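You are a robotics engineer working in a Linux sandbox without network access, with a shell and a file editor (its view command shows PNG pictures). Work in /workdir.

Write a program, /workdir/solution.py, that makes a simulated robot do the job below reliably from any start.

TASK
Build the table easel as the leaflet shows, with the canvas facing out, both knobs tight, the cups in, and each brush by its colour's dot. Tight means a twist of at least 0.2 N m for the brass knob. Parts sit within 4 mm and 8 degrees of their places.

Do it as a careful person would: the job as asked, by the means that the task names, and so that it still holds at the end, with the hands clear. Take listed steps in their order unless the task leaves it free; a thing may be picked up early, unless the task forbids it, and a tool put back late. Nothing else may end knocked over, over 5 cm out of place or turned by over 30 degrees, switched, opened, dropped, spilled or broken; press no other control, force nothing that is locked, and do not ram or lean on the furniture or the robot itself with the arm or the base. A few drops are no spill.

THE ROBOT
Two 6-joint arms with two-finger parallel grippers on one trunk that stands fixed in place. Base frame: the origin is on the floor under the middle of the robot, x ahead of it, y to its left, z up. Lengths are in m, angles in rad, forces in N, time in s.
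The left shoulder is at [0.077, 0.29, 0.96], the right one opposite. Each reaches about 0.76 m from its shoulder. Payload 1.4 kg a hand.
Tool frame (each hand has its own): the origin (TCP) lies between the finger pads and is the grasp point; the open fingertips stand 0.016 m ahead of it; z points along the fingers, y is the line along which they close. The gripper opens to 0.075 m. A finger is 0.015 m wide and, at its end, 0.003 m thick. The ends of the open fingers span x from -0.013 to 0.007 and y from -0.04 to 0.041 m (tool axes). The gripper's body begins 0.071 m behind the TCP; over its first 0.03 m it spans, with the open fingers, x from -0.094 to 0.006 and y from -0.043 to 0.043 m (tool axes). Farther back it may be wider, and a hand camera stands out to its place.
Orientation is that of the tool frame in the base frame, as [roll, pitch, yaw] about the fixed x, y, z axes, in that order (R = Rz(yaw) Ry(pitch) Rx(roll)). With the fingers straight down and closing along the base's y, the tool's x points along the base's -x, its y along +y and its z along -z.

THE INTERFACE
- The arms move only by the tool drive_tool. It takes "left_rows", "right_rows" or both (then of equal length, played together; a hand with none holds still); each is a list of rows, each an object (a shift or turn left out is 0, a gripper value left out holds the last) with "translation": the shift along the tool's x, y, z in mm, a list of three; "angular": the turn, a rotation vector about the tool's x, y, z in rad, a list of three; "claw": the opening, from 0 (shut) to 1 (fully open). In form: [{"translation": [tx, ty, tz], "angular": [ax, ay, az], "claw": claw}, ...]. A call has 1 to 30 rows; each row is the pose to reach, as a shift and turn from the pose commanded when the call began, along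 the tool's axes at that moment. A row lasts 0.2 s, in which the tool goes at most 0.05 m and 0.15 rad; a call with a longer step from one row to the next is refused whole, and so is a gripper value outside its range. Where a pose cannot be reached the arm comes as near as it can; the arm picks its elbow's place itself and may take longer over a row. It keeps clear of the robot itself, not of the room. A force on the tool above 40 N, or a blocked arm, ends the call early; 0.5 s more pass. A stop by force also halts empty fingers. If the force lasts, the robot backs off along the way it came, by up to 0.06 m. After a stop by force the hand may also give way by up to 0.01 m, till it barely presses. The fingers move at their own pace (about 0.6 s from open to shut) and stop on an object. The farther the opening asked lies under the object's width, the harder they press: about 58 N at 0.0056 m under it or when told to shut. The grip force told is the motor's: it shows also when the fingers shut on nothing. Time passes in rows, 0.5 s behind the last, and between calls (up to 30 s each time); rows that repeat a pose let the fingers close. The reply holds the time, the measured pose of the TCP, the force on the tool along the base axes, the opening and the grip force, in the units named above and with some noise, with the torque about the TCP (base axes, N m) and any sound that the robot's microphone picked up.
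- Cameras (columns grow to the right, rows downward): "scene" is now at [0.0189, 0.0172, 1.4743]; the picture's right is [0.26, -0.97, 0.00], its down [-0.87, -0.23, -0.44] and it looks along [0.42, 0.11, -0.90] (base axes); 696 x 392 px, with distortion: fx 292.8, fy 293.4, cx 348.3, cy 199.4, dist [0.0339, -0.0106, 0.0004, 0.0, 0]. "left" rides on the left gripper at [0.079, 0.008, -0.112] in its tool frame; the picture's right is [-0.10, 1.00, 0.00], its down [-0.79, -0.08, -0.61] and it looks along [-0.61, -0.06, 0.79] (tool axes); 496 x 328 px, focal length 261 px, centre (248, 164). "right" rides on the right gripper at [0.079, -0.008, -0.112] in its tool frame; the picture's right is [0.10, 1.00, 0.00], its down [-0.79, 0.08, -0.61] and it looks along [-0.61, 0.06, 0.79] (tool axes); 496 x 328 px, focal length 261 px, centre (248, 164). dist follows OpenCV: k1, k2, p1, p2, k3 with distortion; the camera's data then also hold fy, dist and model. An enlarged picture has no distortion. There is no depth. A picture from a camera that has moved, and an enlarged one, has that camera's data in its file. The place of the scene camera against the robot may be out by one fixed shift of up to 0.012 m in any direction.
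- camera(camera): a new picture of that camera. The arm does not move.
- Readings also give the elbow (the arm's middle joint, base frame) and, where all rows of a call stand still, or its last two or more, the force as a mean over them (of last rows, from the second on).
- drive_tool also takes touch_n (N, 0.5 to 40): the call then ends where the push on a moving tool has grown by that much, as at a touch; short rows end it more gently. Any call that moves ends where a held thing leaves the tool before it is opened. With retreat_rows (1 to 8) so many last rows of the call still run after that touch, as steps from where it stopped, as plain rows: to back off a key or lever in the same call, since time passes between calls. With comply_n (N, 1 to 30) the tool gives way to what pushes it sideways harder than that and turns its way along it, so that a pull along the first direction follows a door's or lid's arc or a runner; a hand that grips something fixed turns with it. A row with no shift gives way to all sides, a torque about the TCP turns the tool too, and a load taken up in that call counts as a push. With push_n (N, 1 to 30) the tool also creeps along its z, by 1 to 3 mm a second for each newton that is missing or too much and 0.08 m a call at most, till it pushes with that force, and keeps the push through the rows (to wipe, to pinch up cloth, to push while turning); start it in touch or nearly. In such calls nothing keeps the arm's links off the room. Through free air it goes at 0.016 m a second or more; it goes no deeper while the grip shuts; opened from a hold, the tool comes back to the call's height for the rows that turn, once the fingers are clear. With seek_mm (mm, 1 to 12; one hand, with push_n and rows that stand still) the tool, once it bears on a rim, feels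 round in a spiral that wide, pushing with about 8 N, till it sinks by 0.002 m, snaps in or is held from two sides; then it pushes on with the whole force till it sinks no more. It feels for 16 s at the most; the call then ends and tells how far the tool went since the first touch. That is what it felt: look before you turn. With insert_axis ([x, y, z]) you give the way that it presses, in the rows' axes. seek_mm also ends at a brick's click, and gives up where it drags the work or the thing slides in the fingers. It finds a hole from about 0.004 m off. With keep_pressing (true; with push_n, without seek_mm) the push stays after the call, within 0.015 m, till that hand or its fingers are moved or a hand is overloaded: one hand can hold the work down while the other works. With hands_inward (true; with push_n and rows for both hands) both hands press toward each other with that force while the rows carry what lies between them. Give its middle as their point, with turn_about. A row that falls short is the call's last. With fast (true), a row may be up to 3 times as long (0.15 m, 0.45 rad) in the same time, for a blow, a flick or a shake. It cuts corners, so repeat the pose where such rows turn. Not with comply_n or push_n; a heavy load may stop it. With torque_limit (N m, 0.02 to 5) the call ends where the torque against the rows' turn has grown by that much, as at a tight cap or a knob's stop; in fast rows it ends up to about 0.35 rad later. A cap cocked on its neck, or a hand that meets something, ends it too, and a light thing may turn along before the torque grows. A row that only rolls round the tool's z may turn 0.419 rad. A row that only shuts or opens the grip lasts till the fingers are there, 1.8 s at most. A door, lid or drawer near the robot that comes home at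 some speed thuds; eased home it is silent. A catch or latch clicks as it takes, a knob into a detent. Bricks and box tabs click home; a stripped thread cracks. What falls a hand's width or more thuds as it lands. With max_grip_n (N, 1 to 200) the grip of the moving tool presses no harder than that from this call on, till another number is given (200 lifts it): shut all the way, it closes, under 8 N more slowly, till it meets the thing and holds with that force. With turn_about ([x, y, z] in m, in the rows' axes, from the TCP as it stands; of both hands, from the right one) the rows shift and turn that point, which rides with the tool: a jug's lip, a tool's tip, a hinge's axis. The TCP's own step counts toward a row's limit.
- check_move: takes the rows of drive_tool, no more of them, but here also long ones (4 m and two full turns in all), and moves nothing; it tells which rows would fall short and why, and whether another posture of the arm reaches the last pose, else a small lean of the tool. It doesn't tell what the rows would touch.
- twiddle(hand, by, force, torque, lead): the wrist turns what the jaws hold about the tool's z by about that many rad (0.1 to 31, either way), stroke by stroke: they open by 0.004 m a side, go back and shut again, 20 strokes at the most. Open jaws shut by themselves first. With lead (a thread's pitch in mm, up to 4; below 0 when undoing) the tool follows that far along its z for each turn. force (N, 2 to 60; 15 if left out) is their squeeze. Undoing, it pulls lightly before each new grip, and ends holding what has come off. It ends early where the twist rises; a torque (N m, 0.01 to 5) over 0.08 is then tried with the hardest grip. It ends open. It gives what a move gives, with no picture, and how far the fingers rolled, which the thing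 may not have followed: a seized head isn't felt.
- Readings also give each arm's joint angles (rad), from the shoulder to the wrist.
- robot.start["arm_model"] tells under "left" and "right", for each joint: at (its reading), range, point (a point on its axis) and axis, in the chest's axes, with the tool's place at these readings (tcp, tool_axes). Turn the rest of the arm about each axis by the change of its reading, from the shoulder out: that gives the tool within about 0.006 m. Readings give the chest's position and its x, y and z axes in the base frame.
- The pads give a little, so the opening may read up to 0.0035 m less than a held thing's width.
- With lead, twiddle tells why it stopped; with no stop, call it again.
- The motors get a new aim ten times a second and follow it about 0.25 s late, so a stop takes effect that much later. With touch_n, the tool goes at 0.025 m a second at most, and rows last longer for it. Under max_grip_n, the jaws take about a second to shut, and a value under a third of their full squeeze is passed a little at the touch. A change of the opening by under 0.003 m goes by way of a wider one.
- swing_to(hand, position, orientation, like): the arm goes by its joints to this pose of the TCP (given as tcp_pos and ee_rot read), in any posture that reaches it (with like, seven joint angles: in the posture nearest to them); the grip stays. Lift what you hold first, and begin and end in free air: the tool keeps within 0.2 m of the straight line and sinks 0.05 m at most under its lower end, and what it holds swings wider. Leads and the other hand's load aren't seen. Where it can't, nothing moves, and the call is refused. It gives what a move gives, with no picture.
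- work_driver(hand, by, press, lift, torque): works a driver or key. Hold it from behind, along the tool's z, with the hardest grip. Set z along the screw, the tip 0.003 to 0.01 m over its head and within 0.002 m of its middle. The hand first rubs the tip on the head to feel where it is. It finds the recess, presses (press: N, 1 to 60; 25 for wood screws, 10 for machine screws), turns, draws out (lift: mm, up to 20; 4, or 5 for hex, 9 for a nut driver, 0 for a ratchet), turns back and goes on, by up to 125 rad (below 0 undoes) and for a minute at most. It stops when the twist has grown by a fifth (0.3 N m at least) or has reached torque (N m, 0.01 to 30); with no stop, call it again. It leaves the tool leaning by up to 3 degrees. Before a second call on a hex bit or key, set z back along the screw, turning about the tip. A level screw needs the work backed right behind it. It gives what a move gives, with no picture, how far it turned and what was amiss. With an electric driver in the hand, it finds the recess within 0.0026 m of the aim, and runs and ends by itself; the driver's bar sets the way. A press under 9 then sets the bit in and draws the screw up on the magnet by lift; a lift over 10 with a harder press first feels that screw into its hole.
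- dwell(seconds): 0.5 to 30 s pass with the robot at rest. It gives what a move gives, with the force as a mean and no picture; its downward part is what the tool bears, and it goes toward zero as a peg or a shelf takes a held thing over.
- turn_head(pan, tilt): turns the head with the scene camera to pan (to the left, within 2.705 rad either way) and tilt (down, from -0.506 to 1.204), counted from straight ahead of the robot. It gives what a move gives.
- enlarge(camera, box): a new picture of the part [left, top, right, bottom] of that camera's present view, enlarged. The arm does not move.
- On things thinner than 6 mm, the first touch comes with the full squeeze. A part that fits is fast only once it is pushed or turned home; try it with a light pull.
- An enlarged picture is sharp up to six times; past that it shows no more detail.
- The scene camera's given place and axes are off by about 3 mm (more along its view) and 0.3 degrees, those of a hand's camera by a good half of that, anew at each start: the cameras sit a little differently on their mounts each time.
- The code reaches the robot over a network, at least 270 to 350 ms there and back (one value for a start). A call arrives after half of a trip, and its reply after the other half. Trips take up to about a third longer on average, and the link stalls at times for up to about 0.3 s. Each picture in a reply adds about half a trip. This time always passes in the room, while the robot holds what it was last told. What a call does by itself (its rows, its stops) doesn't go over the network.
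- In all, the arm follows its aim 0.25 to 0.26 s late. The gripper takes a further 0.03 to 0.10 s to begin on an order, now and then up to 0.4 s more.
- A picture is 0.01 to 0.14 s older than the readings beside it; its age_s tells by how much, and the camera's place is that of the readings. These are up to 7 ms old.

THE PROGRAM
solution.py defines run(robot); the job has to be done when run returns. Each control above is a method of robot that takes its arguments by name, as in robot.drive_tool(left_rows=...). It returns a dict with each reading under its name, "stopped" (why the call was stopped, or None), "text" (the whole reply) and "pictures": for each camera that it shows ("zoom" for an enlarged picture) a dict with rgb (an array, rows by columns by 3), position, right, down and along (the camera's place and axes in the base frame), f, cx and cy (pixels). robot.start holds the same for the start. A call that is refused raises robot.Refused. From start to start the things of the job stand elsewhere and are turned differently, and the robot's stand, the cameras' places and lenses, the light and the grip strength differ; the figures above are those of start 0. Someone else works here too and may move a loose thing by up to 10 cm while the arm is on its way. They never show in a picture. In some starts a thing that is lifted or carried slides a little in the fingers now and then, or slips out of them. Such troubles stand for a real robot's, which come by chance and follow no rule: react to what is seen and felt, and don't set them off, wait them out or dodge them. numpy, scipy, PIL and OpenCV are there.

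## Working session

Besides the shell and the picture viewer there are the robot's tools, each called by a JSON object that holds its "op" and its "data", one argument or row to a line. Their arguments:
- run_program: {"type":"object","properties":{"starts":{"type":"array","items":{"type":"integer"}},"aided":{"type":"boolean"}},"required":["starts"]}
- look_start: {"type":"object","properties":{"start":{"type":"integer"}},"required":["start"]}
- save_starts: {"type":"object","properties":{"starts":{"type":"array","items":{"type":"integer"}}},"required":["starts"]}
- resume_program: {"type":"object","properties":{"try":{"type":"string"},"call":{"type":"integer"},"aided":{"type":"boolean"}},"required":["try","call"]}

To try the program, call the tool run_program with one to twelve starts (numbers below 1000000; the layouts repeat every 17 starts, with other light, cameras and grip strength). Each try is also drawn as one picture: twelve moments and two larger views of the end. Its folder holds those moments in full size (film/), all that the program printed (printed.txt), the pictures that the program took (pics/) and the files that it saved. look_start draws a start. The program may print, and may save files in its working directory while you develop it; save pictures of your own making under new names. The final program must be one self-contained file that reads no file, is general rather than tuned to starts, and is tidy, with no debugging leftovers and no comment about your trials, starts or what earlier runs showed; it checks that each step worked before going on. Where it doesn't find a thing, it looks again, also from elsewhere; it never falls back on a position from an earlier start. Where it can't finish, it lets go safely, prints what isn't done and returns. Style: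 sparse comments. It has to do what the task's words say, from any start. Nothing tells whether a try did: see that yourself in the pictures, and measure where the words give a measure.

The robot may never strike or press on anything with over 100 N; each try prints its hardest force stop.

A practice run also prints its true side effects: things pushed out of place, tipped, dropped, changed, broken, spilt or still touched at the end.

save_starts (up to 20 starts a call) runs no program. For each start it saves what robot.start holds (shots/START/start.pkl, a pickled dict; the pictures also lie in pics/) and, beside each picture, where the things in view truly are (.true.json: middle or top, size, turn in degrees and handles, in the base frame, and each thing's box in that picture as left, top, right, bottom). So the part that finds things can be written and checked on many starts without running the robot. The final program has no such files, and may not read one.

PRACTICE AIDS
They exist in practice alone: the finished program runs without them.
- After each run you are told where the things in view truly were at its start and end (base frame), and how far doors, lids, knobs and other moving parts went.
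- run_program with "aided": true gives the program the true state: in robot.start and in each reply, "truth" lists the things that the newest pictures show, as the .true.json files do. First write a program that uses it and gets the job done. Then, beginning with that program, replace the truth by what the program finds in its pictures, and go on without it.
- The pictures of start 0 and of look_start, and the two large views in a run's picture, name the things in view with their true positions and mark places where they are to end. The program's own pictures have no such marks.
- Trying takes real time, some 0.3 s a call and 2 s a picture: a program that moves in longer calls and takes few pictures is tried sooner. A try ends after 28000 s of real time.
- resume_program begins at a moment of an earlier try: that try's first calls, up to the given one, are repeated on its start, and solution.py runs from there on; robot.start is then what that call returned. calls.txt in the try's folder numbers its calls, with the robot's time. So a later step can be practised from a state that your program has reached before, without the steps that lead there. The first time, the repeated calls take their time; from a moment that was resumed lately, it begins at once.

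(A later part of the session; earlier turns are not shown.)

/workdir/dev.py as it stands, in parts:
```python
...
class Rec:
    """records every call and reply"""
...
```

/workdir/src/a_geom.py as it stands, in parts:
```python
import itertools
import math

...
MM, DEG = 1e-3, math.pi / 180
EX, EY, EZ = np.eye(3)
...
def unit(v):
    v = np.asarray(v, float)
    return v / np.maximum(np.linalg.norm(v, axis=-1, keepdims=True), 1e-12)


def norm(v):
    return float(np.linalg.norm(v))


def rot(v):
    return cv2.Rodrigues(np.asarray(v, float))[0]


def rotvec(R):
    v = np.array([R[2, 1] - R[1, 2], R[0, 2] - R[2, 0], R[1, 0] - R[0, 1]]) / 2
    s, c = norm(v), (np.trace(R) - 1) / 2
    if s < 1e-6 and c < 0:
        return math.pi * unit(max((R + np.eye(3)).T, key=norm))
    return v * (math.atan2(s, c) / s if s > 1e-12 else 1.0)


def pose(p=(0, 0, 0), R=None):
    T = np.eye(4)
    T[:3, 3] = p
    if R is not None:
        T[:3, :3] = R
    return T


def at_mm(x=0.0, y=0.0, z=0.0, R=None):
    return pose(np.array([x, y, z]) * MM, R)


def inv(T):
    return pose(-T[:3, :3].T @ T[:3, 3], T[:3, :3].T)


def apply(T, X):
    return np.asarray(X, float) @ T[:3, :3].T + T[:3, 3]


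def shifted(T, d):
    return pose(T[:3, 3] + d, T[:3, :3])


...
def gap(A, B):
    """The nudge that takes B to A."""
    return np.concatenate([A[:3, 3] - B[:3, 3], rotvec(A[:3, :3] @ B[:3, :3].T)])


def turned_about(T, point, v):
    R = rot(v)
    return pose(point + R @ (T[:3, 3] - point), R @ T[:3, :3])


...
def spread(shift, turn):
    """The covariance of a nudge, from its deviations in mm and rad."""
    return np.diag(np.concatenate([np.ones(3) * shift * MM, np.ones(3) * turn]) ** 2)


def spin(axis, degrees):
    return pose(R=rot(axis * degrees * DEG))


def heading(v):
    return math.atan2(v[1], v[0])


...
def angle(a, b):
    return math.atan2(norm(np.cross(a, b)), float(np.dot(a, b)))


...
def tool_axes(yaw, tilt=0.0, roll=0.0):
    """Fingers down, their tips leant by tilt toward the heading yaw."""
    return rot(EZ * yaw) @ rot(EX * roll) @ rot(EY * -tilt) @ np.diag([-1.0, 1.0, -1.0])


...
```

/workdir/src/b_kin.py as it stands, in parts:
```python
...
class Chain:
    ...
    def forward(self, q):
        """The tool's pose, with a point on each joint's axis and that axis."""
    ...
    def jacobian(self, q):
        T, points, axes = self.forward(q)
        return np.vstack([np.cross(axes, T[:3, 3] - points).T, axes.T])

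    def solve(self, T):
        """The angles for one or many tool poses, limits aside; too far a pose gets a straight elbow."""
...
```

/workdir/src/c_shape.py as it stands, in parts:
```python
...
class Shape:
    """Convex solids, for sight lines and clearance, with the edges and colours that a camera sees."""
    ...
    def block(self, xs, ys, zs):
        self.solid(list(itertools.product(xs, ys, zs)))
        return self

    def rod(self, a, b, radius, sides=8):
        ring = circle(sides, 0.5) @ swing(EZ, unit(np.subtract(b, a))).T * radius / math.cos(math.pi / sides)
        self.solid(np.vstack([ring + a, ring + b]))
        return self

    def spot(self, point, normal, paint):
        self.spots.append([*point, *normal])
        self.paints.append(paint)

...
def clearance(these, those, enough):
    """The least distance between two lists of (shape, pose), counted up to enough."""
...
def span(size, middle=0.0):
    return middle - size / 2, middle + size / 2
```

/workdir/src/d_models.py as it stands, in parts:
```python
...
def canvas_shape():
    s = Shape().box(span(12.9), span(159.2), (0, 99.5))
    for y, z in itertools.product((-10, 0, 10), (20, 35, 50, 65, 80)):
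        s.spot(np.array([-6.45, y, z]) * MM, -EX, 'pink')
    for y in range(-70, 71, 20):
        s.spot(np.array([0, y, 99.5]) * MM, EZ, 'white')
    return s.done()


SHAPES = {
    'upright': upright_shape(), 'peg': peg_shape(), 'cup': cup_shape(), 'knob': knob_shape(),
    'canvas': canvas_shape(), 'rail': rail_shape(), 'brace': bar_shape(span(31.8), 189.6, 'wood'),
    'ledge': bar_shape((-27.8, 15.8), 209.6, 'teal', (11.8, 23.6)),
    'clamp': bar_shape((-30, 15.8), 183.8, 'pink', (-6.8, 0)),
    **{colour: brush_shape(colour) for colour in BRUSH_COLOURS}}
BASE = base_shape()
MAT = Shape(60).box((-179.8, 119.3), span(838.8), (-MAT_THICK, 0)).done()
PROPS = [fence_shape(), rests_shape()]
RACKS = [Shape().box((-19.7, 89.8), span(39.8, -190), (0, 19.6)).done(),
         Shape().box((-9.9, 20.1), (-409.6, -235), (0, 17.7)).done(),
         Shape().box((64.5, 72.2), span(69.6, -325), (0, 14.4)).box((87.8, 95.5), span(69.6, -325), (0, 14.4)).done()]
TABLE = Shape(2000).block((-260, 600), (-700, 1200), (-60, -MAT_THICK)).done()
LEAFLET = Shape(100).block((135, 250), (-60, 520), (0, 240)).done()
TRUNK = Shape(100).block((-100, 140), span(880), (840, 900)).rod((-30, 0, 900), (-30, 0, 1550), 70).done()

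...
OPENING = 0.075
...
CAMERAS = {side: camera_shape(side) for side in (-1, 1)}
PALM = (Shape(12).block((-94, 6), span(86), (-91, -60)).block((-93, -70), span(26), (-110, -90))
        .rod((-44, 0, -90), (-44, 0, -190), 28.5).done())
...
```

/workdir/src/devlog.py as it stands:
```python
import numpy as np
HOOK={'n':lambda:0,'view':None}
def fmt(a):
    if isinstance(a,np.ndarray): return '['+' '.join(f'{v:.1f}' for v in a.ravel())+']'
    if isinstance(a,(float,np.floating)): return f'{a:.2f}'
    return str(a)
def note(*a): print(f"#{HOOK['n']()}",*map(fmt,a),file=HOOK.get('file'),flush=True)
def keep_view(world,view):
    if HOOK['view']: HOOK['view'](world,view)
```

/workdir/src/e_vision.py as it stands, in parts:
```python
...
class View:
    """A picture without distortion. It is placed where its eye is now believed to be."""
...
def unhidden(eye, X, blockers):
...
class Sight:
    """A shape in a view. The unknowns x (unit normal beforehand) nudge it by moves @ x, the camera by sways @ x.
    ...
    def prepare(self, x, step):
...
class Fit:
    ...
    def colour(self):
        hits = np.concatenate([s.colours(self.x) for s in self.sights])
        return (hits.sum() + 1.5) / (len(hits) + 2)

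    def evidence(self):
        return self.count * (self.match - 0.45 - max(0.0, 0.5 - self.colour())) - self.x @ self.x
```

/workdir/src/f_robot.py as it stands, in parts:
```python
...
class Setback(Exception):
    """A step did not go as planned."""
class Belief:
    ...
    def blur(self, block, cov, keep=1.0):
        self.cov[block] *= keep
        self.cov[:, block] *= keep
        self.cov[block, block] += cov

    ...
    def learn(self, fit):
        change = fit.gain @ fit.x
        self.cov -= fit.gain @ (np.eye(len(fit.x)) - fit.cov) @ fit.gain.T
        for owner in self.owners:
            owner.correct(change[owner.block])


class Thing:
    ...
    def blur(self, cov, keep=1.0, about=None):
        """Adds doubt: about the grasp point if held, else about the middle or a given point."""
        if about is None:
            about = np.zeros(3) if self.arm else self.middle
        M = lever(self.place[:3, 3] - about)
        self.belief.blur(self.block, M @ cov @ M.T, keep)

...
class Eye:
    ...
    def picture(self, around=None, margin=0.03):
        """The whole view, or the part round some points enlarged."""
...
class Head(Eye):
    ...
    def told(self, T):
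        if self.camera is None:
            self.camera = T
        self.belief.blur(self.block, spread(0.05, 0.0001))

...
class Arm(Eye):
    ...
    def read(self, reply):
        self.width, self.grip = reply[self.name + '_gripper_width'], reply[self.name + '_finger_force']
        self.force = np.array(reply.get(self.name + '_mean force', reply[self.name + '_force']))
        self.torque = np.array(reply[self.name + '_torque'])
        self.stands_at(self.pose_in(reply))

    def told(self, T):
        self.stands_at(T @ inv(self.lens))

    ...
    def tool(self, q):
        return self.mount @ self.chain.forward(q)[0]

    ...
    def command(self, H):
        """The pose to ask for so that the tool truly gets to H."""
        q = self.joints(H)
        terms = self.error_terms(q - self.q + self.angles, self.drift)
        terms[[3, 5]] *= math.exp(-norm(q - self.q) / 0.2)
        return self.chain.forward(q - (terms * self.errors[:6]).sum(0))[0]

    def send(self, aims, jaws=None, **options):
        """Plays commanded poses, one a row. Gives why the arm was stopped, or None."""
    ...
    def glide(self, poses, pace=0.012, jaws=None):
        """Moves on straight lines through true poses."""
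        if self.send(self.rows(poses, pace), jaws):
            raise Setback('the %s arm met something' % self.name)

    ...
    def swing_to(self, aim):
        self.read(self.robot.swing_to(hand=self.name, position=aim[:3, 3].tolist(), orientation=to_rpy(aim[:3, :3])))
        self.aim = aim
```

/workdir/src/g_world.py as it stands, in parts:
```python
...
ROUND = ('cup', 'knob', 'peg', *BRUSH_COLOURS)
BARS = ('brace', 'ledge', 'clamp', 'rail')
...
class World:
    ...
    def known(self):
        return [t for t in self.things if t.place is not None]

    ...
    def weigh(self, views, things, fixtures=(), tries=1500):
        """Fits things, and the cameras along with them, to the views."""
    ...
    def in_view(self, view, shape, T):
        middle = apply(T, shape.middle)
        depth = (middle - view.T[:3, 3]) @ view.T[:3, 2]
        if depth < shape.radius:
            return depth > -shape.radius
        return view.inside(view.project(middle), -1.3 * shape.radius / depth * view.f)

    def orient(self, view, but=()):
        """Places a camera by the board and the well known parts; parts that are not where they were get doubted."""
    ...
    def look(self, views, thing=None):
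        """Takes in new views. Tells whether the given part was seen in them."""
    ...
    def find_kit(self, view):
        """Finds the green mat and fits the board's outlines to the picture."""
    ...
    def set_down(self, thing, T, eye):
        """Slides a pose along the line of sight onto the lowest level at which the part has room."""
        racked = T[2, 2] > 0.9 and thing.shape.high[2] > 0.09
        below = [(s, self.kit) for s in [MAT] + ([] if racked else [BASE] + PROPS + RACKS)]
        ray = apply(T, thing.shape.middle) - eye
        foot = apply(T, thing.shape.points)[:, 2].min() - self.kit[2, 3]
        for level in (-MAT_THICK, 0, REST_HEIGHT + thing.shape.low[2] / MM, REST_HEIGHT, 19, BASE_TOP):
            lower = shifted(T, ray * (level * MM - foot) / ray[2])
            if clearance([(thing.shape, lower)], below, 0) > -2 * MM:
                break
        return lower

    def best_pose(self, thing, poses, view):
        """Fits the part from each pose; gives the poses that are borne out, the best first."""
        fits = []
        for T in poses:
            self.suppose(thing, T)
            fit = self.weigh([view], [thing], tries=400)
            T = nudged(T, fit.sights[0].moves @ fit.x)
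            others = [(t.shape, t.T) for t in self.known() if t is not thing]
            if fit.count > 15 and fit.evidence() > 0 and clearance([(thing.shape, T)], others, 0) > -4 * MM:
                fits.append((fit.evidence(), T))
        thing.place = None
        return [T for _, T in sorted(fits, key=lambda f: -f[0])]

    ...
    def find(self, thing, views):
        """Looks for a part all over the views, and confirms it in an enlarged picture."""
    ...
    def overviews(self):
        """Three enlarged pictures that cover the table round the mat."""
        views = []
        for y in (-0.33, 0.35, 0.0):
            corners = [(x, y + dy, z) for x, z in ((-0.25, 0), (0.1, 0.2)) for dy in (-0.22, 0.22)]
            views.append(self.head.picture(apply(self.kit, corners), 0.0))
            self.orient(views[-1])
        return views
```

```bash
cd /workdir && python - <<'E'
s=open('src/d_models.py').read()
s=s.replace("TRUNK = Shape(100).block((-100, 140), span(880), (840, 900)).rod((-30, 0, 900), (-30, 0, 1550), 70).done()",
"TRUNK = (Shape(100).block((-100, 138), span(880), (860, 895)).rod((-30, 0, 900), (-30, 0, 1550), 70)\n         .rod((60, 300, 890), (60, 300, 1000), 50).rod((60, -300, 890), (60, -300, 1000), 50).done())")
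open('src/d_models.py','w').write(s)
E
cat > src/h_plan.py <<'E'
from g_world import *  #dev


# ---------------------------------------------------------------- grasps and paths

class Grasp:
    """The tool's pose on a part; point lies between the pads, and the fingertips end dip below it (mm)."""

    def __init__(self, point, yaw, tilt, width, cost=0.0, dip=99, frame=np.eye(4)):
        R = tool_axes(yaw * DEG, tilt * DEG)
        beyond = np.clip((dip - 5.7 * abs(R[2, 0])) / max(-R[2, 2], 0.01), 3, 14)
        self.G = at_mm(*point) @ frame @ pose(R=R) @ at_mm(z=beyond - 16)
        self.width, self.cost = width * MM, cost


def bar_grasps(kind):
    """Across the bar; leaning to the front, where that keeps the hand's camera clear of the uprights."""
    (front, _, bottom), (back, _, top) = SHAPES[kind].low / MM, SHAPES[kind].high / MM
    top = min(top, 11.8)
    leans = {'brace': (0, 8, 12, 16, 20), 'ledge': (0, 8, 12, 16), 'clamp': (0, 9), 'rail': (0, 10, 18)}[kind]
    for lean, yaw, tilt, y in itertools.product(leans, (90, -90), range(-60, 61, 5), range(-30, 41, 10)):
        frame = spin(EY, -lean)
        width = frame[:3, 0] @ [back - front, 0, top - bottom]
        point = np.array([back, y, top]) - frame[:3, 0] * width / 2 - frame[:3, 2] * (0 if lean else 5)
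        yield Grasp(point, yaw, tilt, width, (lean / 20) ** 2 + (y / 60) ** 2 + (tilt / 80) ** 2, 6.5, frame)


def grasps(kind):
    product = itertools.product
    if kind in BARS:
        return list(bar_grasps(kind))
    if kind == 'upright':
        return [Grasp((0, 0, z), yaw, tilt, 14 if yaw else 20, ((tilt - 50) / 60) ** 2 + z / 400)
                for z, yaw, tilt in product((180, 165, 150, 130, 110), (0, 90), range(20, 101, 10))]
    if kind == 'canvas':
        return [Grasp((0, y, 89), yaw, tilt, 12.9, (y / 60) ** 2)
                for y, yaw, tilt in product(range(-40, 41, 10), (90, -90), range(-60, 61, 5))]
    if kind == 'peg':
        return [Grasp((0, 0, z), 0, tilt, 14, ((tilt - 40) / 60) ** 2 + ((z + 10) / 6) ** 2, 5, spin(EY, -90))
                for z, tilt in product((-10, -12, -14), range(-20, 61, 5))]
    if kind == 'cup':
        return [Grasp((0, 0, z), 0, tilt, 30, (tilt / 90) ** 2, 7) for z, tilt in product((28, 32), range(-60, 91, 10))]
    if kind == 'knob':
        return [Grasp((0, 0, 9.5), 0, tilt, 25.8, (tilt / 60) ** 2, 6.5) for tilt in range(-40, 61, 5)]
    return [Grasp((0, 0, z), 0, tilt, 14, ((tilt - 30) / 60) ** 2 + z / 60)
            for z, tilt in product((52, 60, 76), range(-30, 91, 10))]


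def twins(kind):
    """The turns that leave a part looking the same."""
    count = {'peg': 8, 'upright': 2, 'brace': 2, 'rail': 2}.get(kind, 24 if kind in ROUND else 1)
    return np.array([spin(EZ, 360 * k / count) for k in range(count)])


class Planner(World):
    MARGIN = 0.022

    def obstacles(self, arm, but=None):
        other = self.other(arm)
        return ([(s, self.kit) for s in [TABLE, LEAFLET, MAT, BASE] + PROPS + RACKS] + [(TRUNK, arm.mount)]
                + [(t.shape, t.T) for t in self.known() if t.arm is not arm and t is not but]
                + other.body(other.q, other.width)[:6 * (but is None)])

    def room(self, arm, q, width, obstacles, enough, load=()):
        """The clearance of fingers and load, or that of the rest of the arm less a margin."""
        body = arm.body(q, width)
        near = clearance(body[4:] + [(s, body[2][1] @ T) for s, T in load], obstacles, enough)
        return clearance(body[:4], obstacles, near + 4 * MM) - 4 * MM

    def route(self, arm, goal):
        """A free path in joint space, by two trees that grow toward each other."""
        obstacles, rng = self.obstacles(arm), np.random.default_rng(0)
        load = [(t.shape, t.place) for t in self.known() if t.arm is arm]
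        ends = arm.q, goal
        tools = [arm.tool(q) for q in ends]
        rooms = [self.room(arm, q, arm.width, obstacles, self.MARGIN, load) - 2 * MM for q in ends]

        def length(step):
            return norm(step[:3]) + 0.18 * norm(step[3:])

        def advance(a, b):
            done = s = 0.0
            while done < 1:
                q = a + (b - a) * s
                need = min(self.MARGIN, *(r + 0.12 * length(gap(arm.tool(q), H)) for r, H in zip(rooms, tools)))
                spare = self.room(arm, q, arm.width, obstacles, 0.05, load) - need
                if spare < 0:
                    break
                done, s = s, min(1.0, s + (spare + 0.012) / max(length(arm.chain.jacobian(q) @ (b - a)), 1e-6))
            return done

        def grow(tree, target):
            branch = min(tree, key=lambda path: norm(path[-1] - target))
            done = advance(branch[-1], target)
            if done > 0.1:
                tree.append(branch + [branch[-1] + (target - branch[-1]) * (done if done == 1 else 0.8 * done)])
            return done

        def cut_short(path):
            if len(path) < 3:
                return path
            last = next((k for k in range(len(path) - 1, 1, -1) if advance(path[0], path[k]) == 1), 1)
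            return [path[0]] + cut_short(path[last:])

        if advance(*ends) == 1:
            return list(ends)
        trees = [[[q]] for q in ends]
        for k in range(300):
            up = np.array([0, -0.5, 0, 0.1, 0, 0]) * rng.uniform(0.2, 1.5)
            target = ends[k % 2] + (ends[1 - k % 2] - ends[k % 2]) * rng.uniform() ** 2 + up
            target = target + rng.normal(size=6) * min(0.02 * k, 0.5)
            target = np.clip(target, arm.chain.limits[0] + 0.15, arm.chain.limits[1] - 0.15)
            if arm.slack(target) > 0.08 and norm(arm.joints(arm.tool(target)) - target) < 0.01:
                if grow(trees[k % 2], target) > 0.1 and grow(trees[1 - k % 2], trees[k % 2][-1][-1]) == 1:
                    note('  route', k)  #dev
                    return cut_short(trees[0][-1] + trees[1][-1][-2::-1])
        raise Setback('no free way for the %s arm' % arm.name)

    def travel(self, arm, H, jaws=None):
        """Takes the tool to a pose through free air."""
        path = self.route(arm, arm.joints(H))
        offsets = np.linspace(arm.chain.solve(arm.aim) - path[0], arm.chain.solve(arm.command(H)) - path[-1], len(path))
        path = np.array(path) + offsets
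        fine = np.vstack([np.linspace(a, b, int(np.abs(b - a).max() / 0.01) + 2) for a, b in zip(path, path[1:])])
        poses = [arm.chain.forward(q)[0] for q in fine]
        steps = np.array([gap(B, A) for A, B in zip(poses, poses[1:])])
        time = np.max([np.linalg.norm(steps[:, :3], axis=1) / 0.04, np.linalg.norm(steps[:, 3:], axis=1) / 0.12,
                       np.abs(np.diff(fine, axis=0)).max(1) / 0.16], axis=0).cumsum()
        count = math.ceil(time[-1]) + 2
        pace = np.minimum(np.minimum(np.arange(count), np.arange(count)[::-1]) + 1, 3).cumsum()
        marks = np.searchsorted(time, pace[:-1] / pace[-1] * time[-1])
        if arm.send([poses[k] for k in marks] + [poses[-1]], jaws):
            raise Setback('the %s arm met something' % arm.name)
        off = gap(arm.aim, arm.reading)
        if norm(off[:3]) > 6 * MM or norm(off[3:]) > 0.025:
            note('travel OFF', off / MM)  #dev
            arm.swing_to(arm.aim)

    def park(self, arm):
        if not arm.parked:
            self.travel(arm, self.parking(arm))
            arm.parked = True

    def parking(self, arm):
        return pose([0.2, 0.58 * arm.side, 1.03], tool_axes(arm.side * 1.1, 0.4))

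    def view_from_hand(self, arm, targets, busy=(), unlike=None):
        """Brings a free hand's camera to where it sees the points, from another side than unlike does."""
        targets = np.atleast_2d(targets)
        middle, options = targets.mean(0), []
        first = unit((self.head.camera[:3, 3] if unlike is None else unlike) - middle)
        for yaw, dip, roll, distance in itertools.product(range(0, 360, 15), (20, 30, 40, 50, 65), (0, 25, -25), (0.22, 0.27, 0.34)):
            along = rot(EZ * yaw * DEG) @ rot(EY * dip * DEG) @ rot(EX * roll * DEG)
            C = pose(middle - along[:, 0] * distance, along[:, [1, 2, 0]]) @ spin(EX, -14)
            H = C @ inv(arm.lens)
            cost = 4 * distance + abs(roll) / 100 + 3 * max(0, 0.9 - angle(-along[:, 0], first))
            options.append((cost + norm(H[:3, 3] - arm.H[:3, 3]), H, C[:3, 3]))
        joints = arm.joints(np.array([H for _, H, _ in options]))
        obstacles = self.obstacles(arm) + list(busy)
        blockers = self.blockers(arm)[0] + [(s, T, 5 * MM) for s, T in busy]
        for k in sorted(np.flatnonzero(arm.slack(joints) > 0.1), key=lambda k: options[k][0]):
            _, H, eye = options[k]
            X = targets + unit(eye - targets) * 0.02
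            if unhidden(eye, X, blockers).all() and self.room(arm, joints[k], OPENING, obstacles, 0.04) > 0.03:
                self.travel(arm, H, OPENING)
                return True
        return False

    def strain(self, arm, poses):
        """A cost for being near the ends of the arm's reach, over the last axis of an array of poses."""
        q = arm.joints(poses)
        slack = arm.slack(q).min(-1)
        cost = 2 * np.maximum(0, 1 - slack / 0.18) ** 2 + 0.08 * (q[..., 4:] ** 2).sum(-1).mean(-1)
        return np.where(slack > 0.025, cost, np.inf)

    def crowding(self, arm, poses, width, obstacles):
        least = 8 * MM
        for q in arm.joints(np.array(poses)):
            least = self.room(arm, q, width, obstacles, least)
            if least < 0.5 * MM:
                return np.inf
        return 1.5 * (1 - least / (8 * MM)) ** 2

    def way_out(self, arm, H, width, obstacles):
        """The cost, opening and offset with which the open hand best comes to or leaves a pose."""
        best, back = (np.inf, None, None), -H[:3, 2]
        for extra, cost in ((16, 0.0), (10, 0.15), (6, 0.5)):
            jaws = min(width + extra * MM, OPENING)
            if cost + self.crowding(arm, [H], jaws, obstacles) < best[0]:
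                for k, way in enumerate((back, unit(back + EZ), EZ)):
                    poses = np.array([shifted(H, way * d) for d in (0, 0.012, 0.025, 0.04)])
                    total = cost + 0.05 * k + self.strain(arm, poses)
                    if total < best[0]:
                        total += self.crowding(arm, poses, jaws, obstacles)
                        best = min(best, (total, jaws, way * 0.04), key=lambda option: option[0])
        return best

    def choose_grasp(self, thing, T, ways, arms=None, limit=np.inf):
        """The cheapest plan to take a part at T and to carry it along one of the ways, or None."""
        options, choices, turns = [], grasps(thing.kind), twins(thing.kind)
        Gs = np.array([g.G for g in choices])[:, None, None]
        starts, prices = [T @ S for S in turns], np.zeros(len(turns))
        if thing.kind == 'canvas':
            leans = np.array([0, 5, 9, 13, 17, 21])
            starts = [turned_about(T, apply(T, EZ * 0.089), -T[:3, 1] * lean * DEG) for lean in leans]
            prices = (leans / 15) ** 2
        picks = np.array([[S, shifted(S, EZ * 0.035)] for S in starts]) @ Gs
        routes = np.array([np.array(way) @ S for way in ways for S in turns])
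        places = routes @ Gs
        for arm in arms or self.arms:
            costs = self.strain(arm, picks) + prices, self.strain(arm, places)
            far = sum(norm(P[:3, 3] - arm.chain.shoulder) for P in (T, ways[0][-1]))
            options += [(far + g.cost + costs[0][k].min() + costs[1][k].min(), far + g.cost, arm, k, costs)
                        for k, g in enumerate(choices)]
        best, obstacles = None, self.obstacles(self.arms[0], thing)

        def cheapest(bounds, rate, limit):
            found = (limit, None)
            for j in np.argsort(bounds):
                if bounds[j] < found[0] - 0.05:
                    found = min(found, (*rate(j), j), key=lambda option: option[0])
            return found

        def rate_pick(j):
            cost, jaws, offset = self.way_out(arm, picks[k, j, 0], grasp.width, obstacles)
            return max(cost + prices[j], costs[0][k, j]), jaws, offset

        def rate_place(j):
            return (costs[1][k, j] + self.crowding(arm, places[k, j, ::-1], grasp.width + 4 * MM, obstacles),)

        good = 0
        for bound, price, arm, k, costs in sorted(options, key=lambda option: option[0]):
            if bound >= limit or good > 25:
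                break
            grasp = choices[k]
            if clearance([(PALM, grasp.G), (CAMERAS[arm.side], grasp.G)], [(thing.shape, np.eye(4))], 0.01) < 4 * MM:
                continue
            place = cheapest(costs[1][k], rate_place, limit - price - costs[0][k].min())
            if place[1] is not None:
                good += best is not None
                pick = cheapest(costs[0][k], rate_pick, limit - price - place[0])
                if pick[1] is not None:
                    limit = price + place[0] + pick[0]
                    best = SimpleNamespace(cost=limit, arm=arm, grasp=grasp, jaws=pick[1], offset=pick[2],
                                           turn=inv(T) @ starts[pick[3]], way=routes[place[1]])
        return best
E
sed -i 's/^import math$/import math\nfrom types import SimpleNamespace/' src/a_geom.py
cat > src/i_job.py <<'E'
from h_plan import *  #dev


class Job(Planner):
    def survey(self):
        for arm in self.arms:
            arm.swing_to(self.parking(arm))
            arm.parked = True
        for pan, tilt in ((0.1, 1.0), (0.5, 0.9), (-0.4, 0.9), (0.0, 0.7)):
            if self.find_kit(self.head.turn(pan, tilt)):
                break
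        else:
            raise Setback('the mat with the base was not found')
        views = self.overviews()
        for thing in self.things:
            note('find', thing.kind, self.find(thing, views[1::-1] + views[2:] if thing.kind in BARS else views))
        for arm in self.arms:
            for x, y, z, yaw, tilt in ((-0.2, 0.3, 0.25, 0.0, 0.1), (-0.17, 0.36, 0.15, -0.5, 0.35)):
                place = apply(self.kit, [x, y * arm.side, z])
                place[0] = max(place[0], 0.27)
                self.travel(arm, pose(place, tool_axes(yaw * arm.side, tilt)), OPENING)
                view = arm.picture()
                fit = self.weigh([view], arm.fingers)
                self.belief.learn(fit)
                note('fingers', fit.count, fit.match, arm.errors[7] / MM)  #dev
                self.look([view])
E
cat > harness.py <<'E'
"""dev harness: logging, recording, truth checks, checkpoints"""
import sys,os; sys.path[:0]=['/workdir','/workdir/src']
os.environ['OMP_NUM_THREADS']='1'; os.environ['OPENBLAS_NUM_THREADS']='1'
from dev import *
import devlog
from i_job import *
cv2.setNumThreads(1)
KIND={'easel upright':'upright','ledge peg':'peg','bottom brace':'brace','canvas ledge':'ledge','canvas clamp':'clamp','top rail':'rail','painted canvas':'canvas','dipping cup':'cup','brass knob':'knob'}
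def overlay(w,v,sc=1):
    im=v.rgb.copy() if sc==1 else cv2.resize(v.rgb,None,fx=sc,fy=sc,interpolation=cv2.INTER_CUBIC); z=np.zeros((6,1))
    for o,sh,T in [(t,t.shape,t.T) for t in w.known()+w.arms[0].fingers+w.arms[1].fingers]+[(s,s,w.kit) for s in [MAT,BASE]+PROPS+RACKS]:
        if not w.in_view(v,sh,T): continue
        s=Sight(v,sh,T,z,z,*w.blockers(v.eye,o)); s.prepare(np.zeros(1),4)
        for u,vv in ((s.uv+0.5)*sc-0.5).round().astype(int): im[vv,u]=(0,255,255); im[vv,u+1]=(0,0,255)
    return im
def keep(w,v):
    os.makedirs(OUT[0],exist_ok=True); cv2.imwrite(f'{OUT[0]}/{v.n:04d}{v.eye.name[0]}.png',overlay(w,v)[:,:,::-1],[cv2.IMWRITE_PNG_COMPRESSION,1])
OUT=['ov']
def compare(w,truth,K):
    out=[]
    for t in truth:
        k=KIND.get(t['name'],t['name'].split()[0]); c=np.array(t['centre'])-K
        d=[(norm(apply(inv(w.kit),x.middle)-c),x) for x in w.known() if x.kind==k]
        if not d: out.append(f'{k}:MISSING'); continue
        e,x=min(d,key=lambda a:a[0]); tl=angle(x.T[:3,2],EZ)/DEG; dy=(heading(x.T[:3,1])/DEG-180-t['yaw']+180)%360-180
        if e>0.0015 or abs(tl-t['tilt'])>3 or (k in('clamp','ledge','canvas') and abs(dy)>3): out.append(f"{k}:{devlog.fmt((apply(inv(w.kit),x.middle)-c)*1000)} tilt {tl:.0f}/{t['tilt']} dyaw {dy:.0f}")
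    note('TRUTH',len(w.known()),*out)
def attach(job,robot):
    job.robot=job.head.robot=robot
    for a in job.arms: a.robot=robot
def setup(robot):
    robot=Rec(robot); devlog.HOOK.update(n=lambda:robot.n,file=open('log.txt','w'),view=keep); return robot
class Replay:
    Refused=type('Refused',(Exception,),{})
    def __init__(s,run): s.C=load(run); s.start=s.C[0][2]; s.n=s.n0=0
    def __getattr__(s,name):
        def call(**kw):
            s.n+=1; nm,k,r=s.C[s.n-s.n0]; assert nm==name,(s.n,nm,name)
            if isinstance(r,str): raise s.Refused(r)
            return r
        return call
E
cat > solution.py <<'E'
import sys; sys.path.insert(0,'/workdir')
from harness import *
def run(robot):
    robot=setup(robot); job=Job(robot); t=time.process_time()
    job.survey()
    tr=robot.start['truth']; b=[t for t in tr if t['name']=='bottom brace'][0]['centre']
    compare(job,tr,np.array([b[0]+.03,b[1]-.19,.749])); note('cpu',time.process_time()-t)
E
OMP_NUM_THREADS=1 python - <<'E'
from harness import *
for n in (5,13):
    r=Replay(f'7_{n}'); w=Job(r); t0=time.time()
    V=[View(list(c[2]['pictures'].values())[0],w.head) for c in r.C[6:9]]; w.head.told(V[0].told); w.head.whole=V[0]
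    w.belief.blur(w.head.block, spread(4, 0.007), 0.0)
    for a in w.arms: a.read(r.C[5][2])
    print(w.find_kit(V[0]),time.time()-t0)
    for v in V[1:]: w.orient(v)
    for t in w.things:
        t0=time.time(); vs=V[1:] if t.kind in BARS else V[:0:-1]; w.head.picture=lambda *a:vs[0]
        ok=w.find(t,vs); note(t.kind,ok,time.time()-t0,*((apply(inv(w.kit),t.middle)/MM,rotvec(t.T[:3,:3])/DEG) if ok else ()))
E
```

```text
#0 kit 0.81 [467.4 -3.8 744.3] 0.13
True 0.1346447467803955
#0   orient scene 918 0.78 0.62 [1.0 -1.4 2.1 0.9 2.4 1.1]
#0   orient scene 1087 0.85 0.47 [0.4 0.5 0.6 -0.8 0.7 -0.1]
#0   follow canvas s127:0.92 col 0.95 x2 0.06 [-0.4 0.2 0.5 -0.0 -0.7 0.1]
#0 canvas True 0.54 [80.8 -325.3 48.8] [0.0 0.4 179.9]
#0   follow ledge s229:0.97 col 0.91 x2 0.04 [0.3 0.2 -0.5 0.7 -1.2 -0.4]
#0 ledge True 0.66 [-28.3 255.0 18.8] [0.4 -0.9 90.0]
#0   follow clamp s163:0.95 col 0.95 x2 0.18 [0.6 0.5 -1.0 3.2 -2.0 -0.6]
#0 clamp True 1.03 [15.9 338.3 3.2] [1.5 -2.9 90.3]
#0   follow rail s155:0.95 col 0.97 x2 0.00 [0.0 0.0 -0.1 -0.9 -0.4 -0.2]
#0 rail True 1.13 [-31.9 387.6 18.8] [-0.2 1.2 90.4]
#0   follow red s43:0.80 col 0.95 x2 0.01 [0.4 -0.1 0.1 -1.8 -4.6 8.0]
#0 red True 0.08 [5.9 -345.6 54.1] [-1.3 -0.9 1.4]
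#0   follow yellow s43:0.79 col 0.95 x2 0.04 [0.3 -0.1 -0.1 -1.3 -3.0 23.0]
#0 yellow True 0.08 [6.5 -256.1 52.4] [-0.8 -0.6 2.9]
#0   follow green s40:0.90 col 0.94 x2 0.08 [-0.8 0.8 -0.5 10.5 12.0 -1.7]
#0 green True 0.08 [9.9 -394.5 46.8] [-0.8 -0.1 0.1]
#0   follow blue s45:0.77 col 0.88 x2 0.03 [0.0 0.7 -0.2 7.9 0.1 2.5]
#0 blue True 0.10 [6.4 -300.9 52.4] [-0.7 -0.4 -0.9]
#0   follow upright s108:0.86 col 0.95 x2 0.00 [-0.1 0.1 0.0 0.7 1.0 -0.9]
#0 upright True 0.91 [-0.8 -189.4 116.0] [0.1 0.1 179.4]
#0   follow upright s108:0.80 col 0.95 x2 0.03 [-0.3 0.1 0.4 -0.1 -0.4 1.1]
#0 upright True 0.86 [68.8 -189.3 115.7] [-0.0 0.0 -3.0]
#0   follow brace s124:0.93 col 0.85 x2 0.41 [0.6 0.4 -1.0 20.7 -3.1 -0.4]
#0 brace True 3.70 [-24.9 193.3 6.7] [10.6 8.6 -89.7]
#0   follow cup s53:0.85 col 0.98 x2 0.06 [-0.1 0.1 0.1 -0.9 0.5 27.8]
#0 cup True 0.07 [-50.7 -227.0 11.3] [-0.7 -2.1 4.4]
#0 follow FAILED cup s25:0.55 col 0.39 x2 1.17 [0.0 0.0 0.0 0.0 0.0 0.0]
#0   follow cup s28:0.61 col 0.85 x2 0.30 [-0.5 0.6 1.3 58.8 -29.9 35.4]
#0 cup True 0.47 [177.2 164.6 7.4] [80.6 70.4 -67.1]
#0   follow knob s38:0.84 col 0.97 x2 0.01 [0.1 0.2 0.1 17.3 -14.5 2.6]
#0 knob True 0.09 [-80.9 -320.3 10.9] [-4.7 -5.2 0.1]
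#0   follow knob s35:0.79 col 0.98 x2 0.03 [0.1 0.3 0.3 9.9 -15.9 3.5]
#0 knob True 0.05 [-33.7 -388.6 7.8] [-5.6 -3.5 -1.0]
#0   follow peg s29:0.97 col 0.93 x2 0.00 [0.1 -0.1 -0.1 -4.6 -1.2 0.7]
#0 peg True 0.43 [-125.5 -280.3 6.4] [-0.9 90.3 -1.0]
#0   follow peg s31:0.95 col 0.90 x2 0.03 [-0.0 0.0 -0.0 -28.2 1.1 -0.6]
#0 peg True 0.43 [-125.6 -220.0 6.7] [-3.2 90.4 -3.8]
#0 kit 0.75 [513.4 -3.5 745.2] -0.02
True 0.1106116771697998
#0   orient scene 814 0.83 1.16 [-1.3 -1.3 3.6 1.3 2.5 0.0]
#0   orient scene 1063 0.84 0.64 [0.5 0.7 1.1 -0.9 1.2 -0.4]
#0   follow canvas s98:0.89 col 0.95 x2 0.00 [0.0 -0.0 -0.0 -0.2 -0.1 -0.1]
#0 canvas True 0.43 [89.2 -330.0 41.9] [-4.0 3.1 178.3]
#0   follow ledge s177:0.85 col 0.98 x2 0.00 [0.0 0.0 -0.0 0.3 0.0 0.0]
#0 ledge True 0.56 [-29.1 254.1 20.6] [0.3 -0.2 89.9]
#0   follow clamp s123:0.96 col 0.95 x2 0.01 [-0.1 -0.1 0.2 -0.1 0.6 0.5]
#0 clamp True 0.97 [-25.2 477.0 -2.1] [7.6 7.6 -95.3]
#0   follow rail s118:0.86 col 0.97 x2 0.01 [0.0 0.1 -0.1 -2.1 0.6 0.5]
#0 rail True 2.00 [-32.4 387.0 19.1] [-1.8 -0.6 -89.7]
#0   follow red s34:0.73 col 0.96 x2 0.03 [0.7 -0.4 0.2 -4.3 -10.1 -4.6]
#0 red True 0.07 [6.2 -345.5 54.2] [-2.1 -1.4 -0.1]
#0   follow yellow s35:0.79 col 0.89 x2 0.07 [1.1 -0.6 -0.1 -5.4 -11.1 -4.5]
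#0 yellow True 0.10 [5.8 -255.2 53.8] [-1.0 -1.0 1.2]
#0   follow green s32:0.82 col 0.96 x2 0.04 [0.5 -0.4 -0.1 -7.3 -3.0 -14.4]
#0 green True 0.11 [6.1 -390.0 53.0] [-0.9 -0.4 -0.4]
#0   follow blue s31:0.67 col 0.85 x2 0.14 [-0.8 0.3 -0.7 6.1 13.8 -27.6]
#0 blue True 0.12 [12.6 -305.9 46.3] [-3.3 -2.0 0.3]
#0   follow upright s86:0.79 col 0.95 x2 0.12 [-0.7 0.3 0.9 0.8 2.5 -1.1]
#0 upright True 1.03 [0.3 -189.2 114.4] [-0.5 -0.3 -176.4]
#0   follow upright s65:0.83 col 0.95 x2 0.01 [-0.2 0.3 -0.1 2.5 2.1 -2.1]
#0 upright True 1.11 [74.5 -191.5 112.7] [-0.5 -1.9 -3.9]
#0   follow brace s95:0.94 col 0.95 x2 0.78 [0.6 0.5 -0.9 32.6 -2.3 -0.1]
#0 brace True 4.88 [-24.6 193.0 7.5] [7.1 -8.7 89.6]
#0   follow cup s40:0.85 col 0.98 x2 0.02 [0.1 -0.2 -0.3 -0.5 1.6 -9.9]
#0 cup True 0.08 [-30.3 -281.9 10.6] [-1.2 -3.0 -0.2]
#0   follow cup s42:0.79 col 0.98 x2 0.14 [0.4 1.6 -0.0 41.0 -11.9 2.6]
#0 cup True 0.07 [-64.4 -217.4 11.4] [0.1 -2.9 0.1]
#0   follow knob s29:0.96 col 0.83 x2 0.01 [0.0 0.1 0.1 3.6 -7.4 12.4]
#0 knob True 0.07 [-44.3 -337.6 7.5] [-4.7 -6.3 0.6]
#0   follow knob s30:0.82 col 0.92 x2 0.02 [-0.1 0.2 0.4 -2.7 -10.3 5.2]
#0 knob True 0.05 [-155.7 -398.0 8.8] [-8.2 -6.4 0.1]
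#0   follow peg s25:0.94 col 0.76 x2 0.00 [0.0 -0.0 -0.0 8.6 -4.6 0.7]
#0 peg True 0.68 [-125.3 -279.9 6.8] [0.6 86.8 2.6]
#0   follow peg s24:0.92 col 0.83 x2 0.01 [-0.0 0.0 0.1 -1.1 14.3 -6.5]
#0 peg True 0.66 [-125.6 -219.9 7.0] [-0.1 91.8 -0.5]
```

```bash
cd /workdir && cat > ed.py <<'E'
def sub(f,a,b,n=1):
    import glob
    f=glob.glob(f'/workdir/src/{f}*.py')[0] if len(f)<3 else f
    s=open(f).read(); assert a in s,(f,a); assert n!=1 or s.count(a)==1,('many',f,a); open(f,'w').write(s.replace(a,b))
def cut(f,a,b,new):
    import glob
    f=glob.glob(f'/workdir/src/{f}*.py')[0] if len(f)<3 else f
    s=open(f).read(); i=s.index(a); j=s.index(b,i+1) if b else len(s); open(f,'w').write(s[:i]+new+s[j:])
E
python - <<'E'
from ed import *
sub('d',"""-EX, 'pink')
""","""-EX, 'pink')
        s.spot(np.array([6.45, y, z]) * MM, EX, 'white')
""")
sub('e',"self.match - 0.45 - max(0.0, 0.5 - self.colour()))","self.match - 0.45 - 0.5 * (1 - self.colour()) ** 2)")
sub('g',"clearance([(thing.shape, lower)], below, 0)","clearance([(thing.shape, shifted(lower, EZ * up)) for up in (0, 0.005, 0.01)], below, 0)")
sub('g',"others = [(t.shape, t.T) for t in self.known() if t is not thing]","others = [(t.shape, t.T) for t in self.known() if t is not thing] + [(LEAFLET, self.kit)]")
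E
```

```text
(no output)
```

{"op": "run_program", "data": {
  "starts": [2,5],
  "aided": true
}}

```text
start 2: the program crashed; ended at 7 s after 4 calls; force stops 0; side effects: none; picture: runs/009_start2/film.png
truly, at the start (base frame, m): easel upright middle [0.64, -0.19, 0.863], turned -90.0 degrees; ledge peg middle [0.444, -0.22, 0.756], turned -90.0 degrees; easel upright middle [0.57, -0.19, 0.863], turned -90.0 degrees; ledge peg middle [0.444, -0.28, 0.756], turned -90.0 degrees; bottom brace middle [0.54, 0.19, 0.765], turned 0.0 degrees; canvas ledge middle [0.54, 0.254, 0.771], turned 0.0 degrees; canvas clamp middle [0.54, 0.337, 0.761], turned -180.0 degrees; top rail middle [0.54, 0.39, 0.764], turned 0.0 degrees; painted canvas middle [0.65, -0.325, 0.799], turned -90.0 degrees; dipping cup middle [0.401, -0.171, 0.769], turned 61.0 degrees; dipping cup middle [0.5, -0.277, 0.769], turned -90.0 degrees; red stencil brush middle [0.575, -0.345, 0.802], turned -90.0 degrees; yellow stencil brush middle [0.575, -0.255, 0.802], turned -90.0 degrees; green stencil brush middle [0.575, -0.39, 0.802], turned -90.0 degrees; blue stencil brush middle [0.575, -0.3, 0.802], turned -90.0 degrees; brass knob middle [0.379, -0.361, 0.749], turned 124.0 degrees
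truly, at the end (base frame, m): easel upright middle [0.64, -0.19, 0.863], turned -90.0 degrees; ledge peg middle [0.444, -0.22, 0.756], turned -90.0 degrees; easel upright middle [0.57, -0.19, 0.863], turned -90.0 degrees; ledge peg middle [0.444, -0.28, 0.756], turned -90.0 degrees; bottom brace middle [0.54, 0.19, 0.765], turned 0.0 degrees; canvas ledge middle [0.54, 0.254, 0.771], turned 0.0 degrees; canvas clamp middle [0.54, 0.337, 0.761], turned -180.0 degrees; top rail middle [0.54, 0.39, 0.764], turned 0.0 degrees; painted canvas middle [0.65, -0.325, 0.799], turned -90.0 degrees; dipping cup middle [0.401, -0.171, 0.769], turned 61.0 degrees; dipping cup middle [0.5, -0.277, 0.769], turned -90.0 degrees; red stencil brush middle [0.575, -0.345, 0.802], turned -90.0 degrees; yellow stencil brush middle [0.575, -0.255, 0.802], turned -90.0 degrees; green stencil brush middle [0.575, -0.39, 0.802], turned -90.0 degrees; blue stencil brush middle [0.575, -0.3, 0.802], turned -90.0 degrees; brass knob middle [0.379, -0.361, 0.749], turned 124.0 degrees
Traceback (most recent call last):
  File "solution.py", line 5, in run
    job.survey()
    ~~~~~~~~~~^^
  File "/workdir/src/i_job.py", line 10, in survey
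    if self.find_kit(self.head.turn(pan, tilt)):
                     ~~~~~~~~~~~~~~^^^^^^^^^^^
  File "/workdir/src/f_robot.py", line 142, in turn
    return self.picture()
           ~~~~~~~~~~~~^^
  File "/workdir/src/f_robot.py", line 111, in picture
    width, height = self.whole.size
                    ^^^^^^^^^^^^^^^
AttributeError: 'NoneType' object has no attribute 'size'

start 5: the program crashed; ended at 7 s after 4 calls; force stops 0; side effects: none; picture: runs/009_start5/film.png
truly, at the start (base frame, m): easel upright middle [0.54, -0.19, 0.863], turned -90.0 degrees; ledge peg middle [0.344, -0.22, 0.756], turned -90.0 degrees; easel upright middle [0.47, -0.19, 0.863], turned -90.0 degrees; ledge peg middle [0.344, -0.28, 0.756], turned -90.0 degrees; bottom brace middle [0.44, 0.19, 0.765], turned 0.0 degrees; canvas ledge middle [0.44, 0.254, 0.771], turned 0.0 degrees; canvas clamp middle [0.48, 0.334, 0.761], turned 1.0 degrees; top rail middle [0.44, 0.39, 0.764], turned 0.0 degrees; painted canvas middle [0.55, -0.325, 0.799], turned -90.0 degrees; dipping cup middle [0.256, -0.177, 0.755], turned 88.0 degrees; dipping cup middle [0.414, -0.224, 0.769], turned 79.0 degrees; red stencil brush middle [0.475, -0.345, 0.802], turned -90.0 degrees; yellow stencil brush middle [0.475, -0.255, 0.802], turned -90.0 degrees; green stencil brush middle [0.475, -0.39, 0.802], turned -90.0 degrees; blue stencil brush middle [0.475, -0.3, 0.802], turned -90.0 degrees; brass knob middle [0.391, -0.322, 0.756], turned -166.0 degrees
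truly, at the end (base frame, m): easel upright middle [0.54, -0.19, 0.863], turned -90.0 degrees; ledge peg middle [0.344, -0.22, 0.756], turned -90.0 degrees; easel upright middle [0.47, -0.19, 0.863], turned -90.0 degrees; ledge peg middle [0.344, -0.28, 0.756], turned -90.0 degrees; bottom brace middle [0.44, 0.19, 0.765], turned 0.0 degrees; canvas ledge middle [0.44, 0.254, 0.771], turned 0.0 degrees; canvas clamp middle [0.48, 0.334, 0.761], turned 1.0 degrees; top rail middle [0.44, 0.39, 0.764], turned 0.0 degrees; painted canvas middle [0.55, -0.325, 0.799], turned -90.0 degrees; dipping cup middle [0.256, -0.177, 0.755], turned 88.0 degrees; dipping cup middle [0.414, -0.224, 0.769], turned 79.0 degrees; red stencil brush middle [0.475, -0.345, 0.802], turned -90.0 degrees; yellow stencil brush middle [0.475, -0.255, 0.802], turned -90.0 degrees; green stencil brush middle [0.475, -0.39, 0.802], turned -90.0 degrees; blue stencil brush middle [0.475, -0.3, 0.802], turned -90.0 degrees; brass knob middle [0.391, -0.322, 0.756], turned -166.0 degrees
Traceback (most recent call last):
  File "solution.py", line 5, in run
    job.survey()
    ~~~~~~~~~~^^
  File "/workdir/src/i_job.py", line 10, in survey
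    if self.find_kit(self.head.turn(pan, tilt)):
                     ~~~~~~~~~~~~~~^^^^^^^^^^^
  File "/workdir/src/f_robot.py", line 142, in turn
    return self.picture()
           ~~~~~~~~~~~~^^
  File "/workdir/src/f_robot.py", line 111, in picture
    width, height = self.whole.size
                    ^^^^^^^^^^^^^^^
AttributeError: 'NoneType' object has no attribute 'size'
```

```bash
cd /workdir && cut -c1-110 runs/009_start2/log.txt | grep -v "find.*True"; grep -v "  follow\|find.*True" runs/009_start5/log.txt
```

```text
(no output)
```

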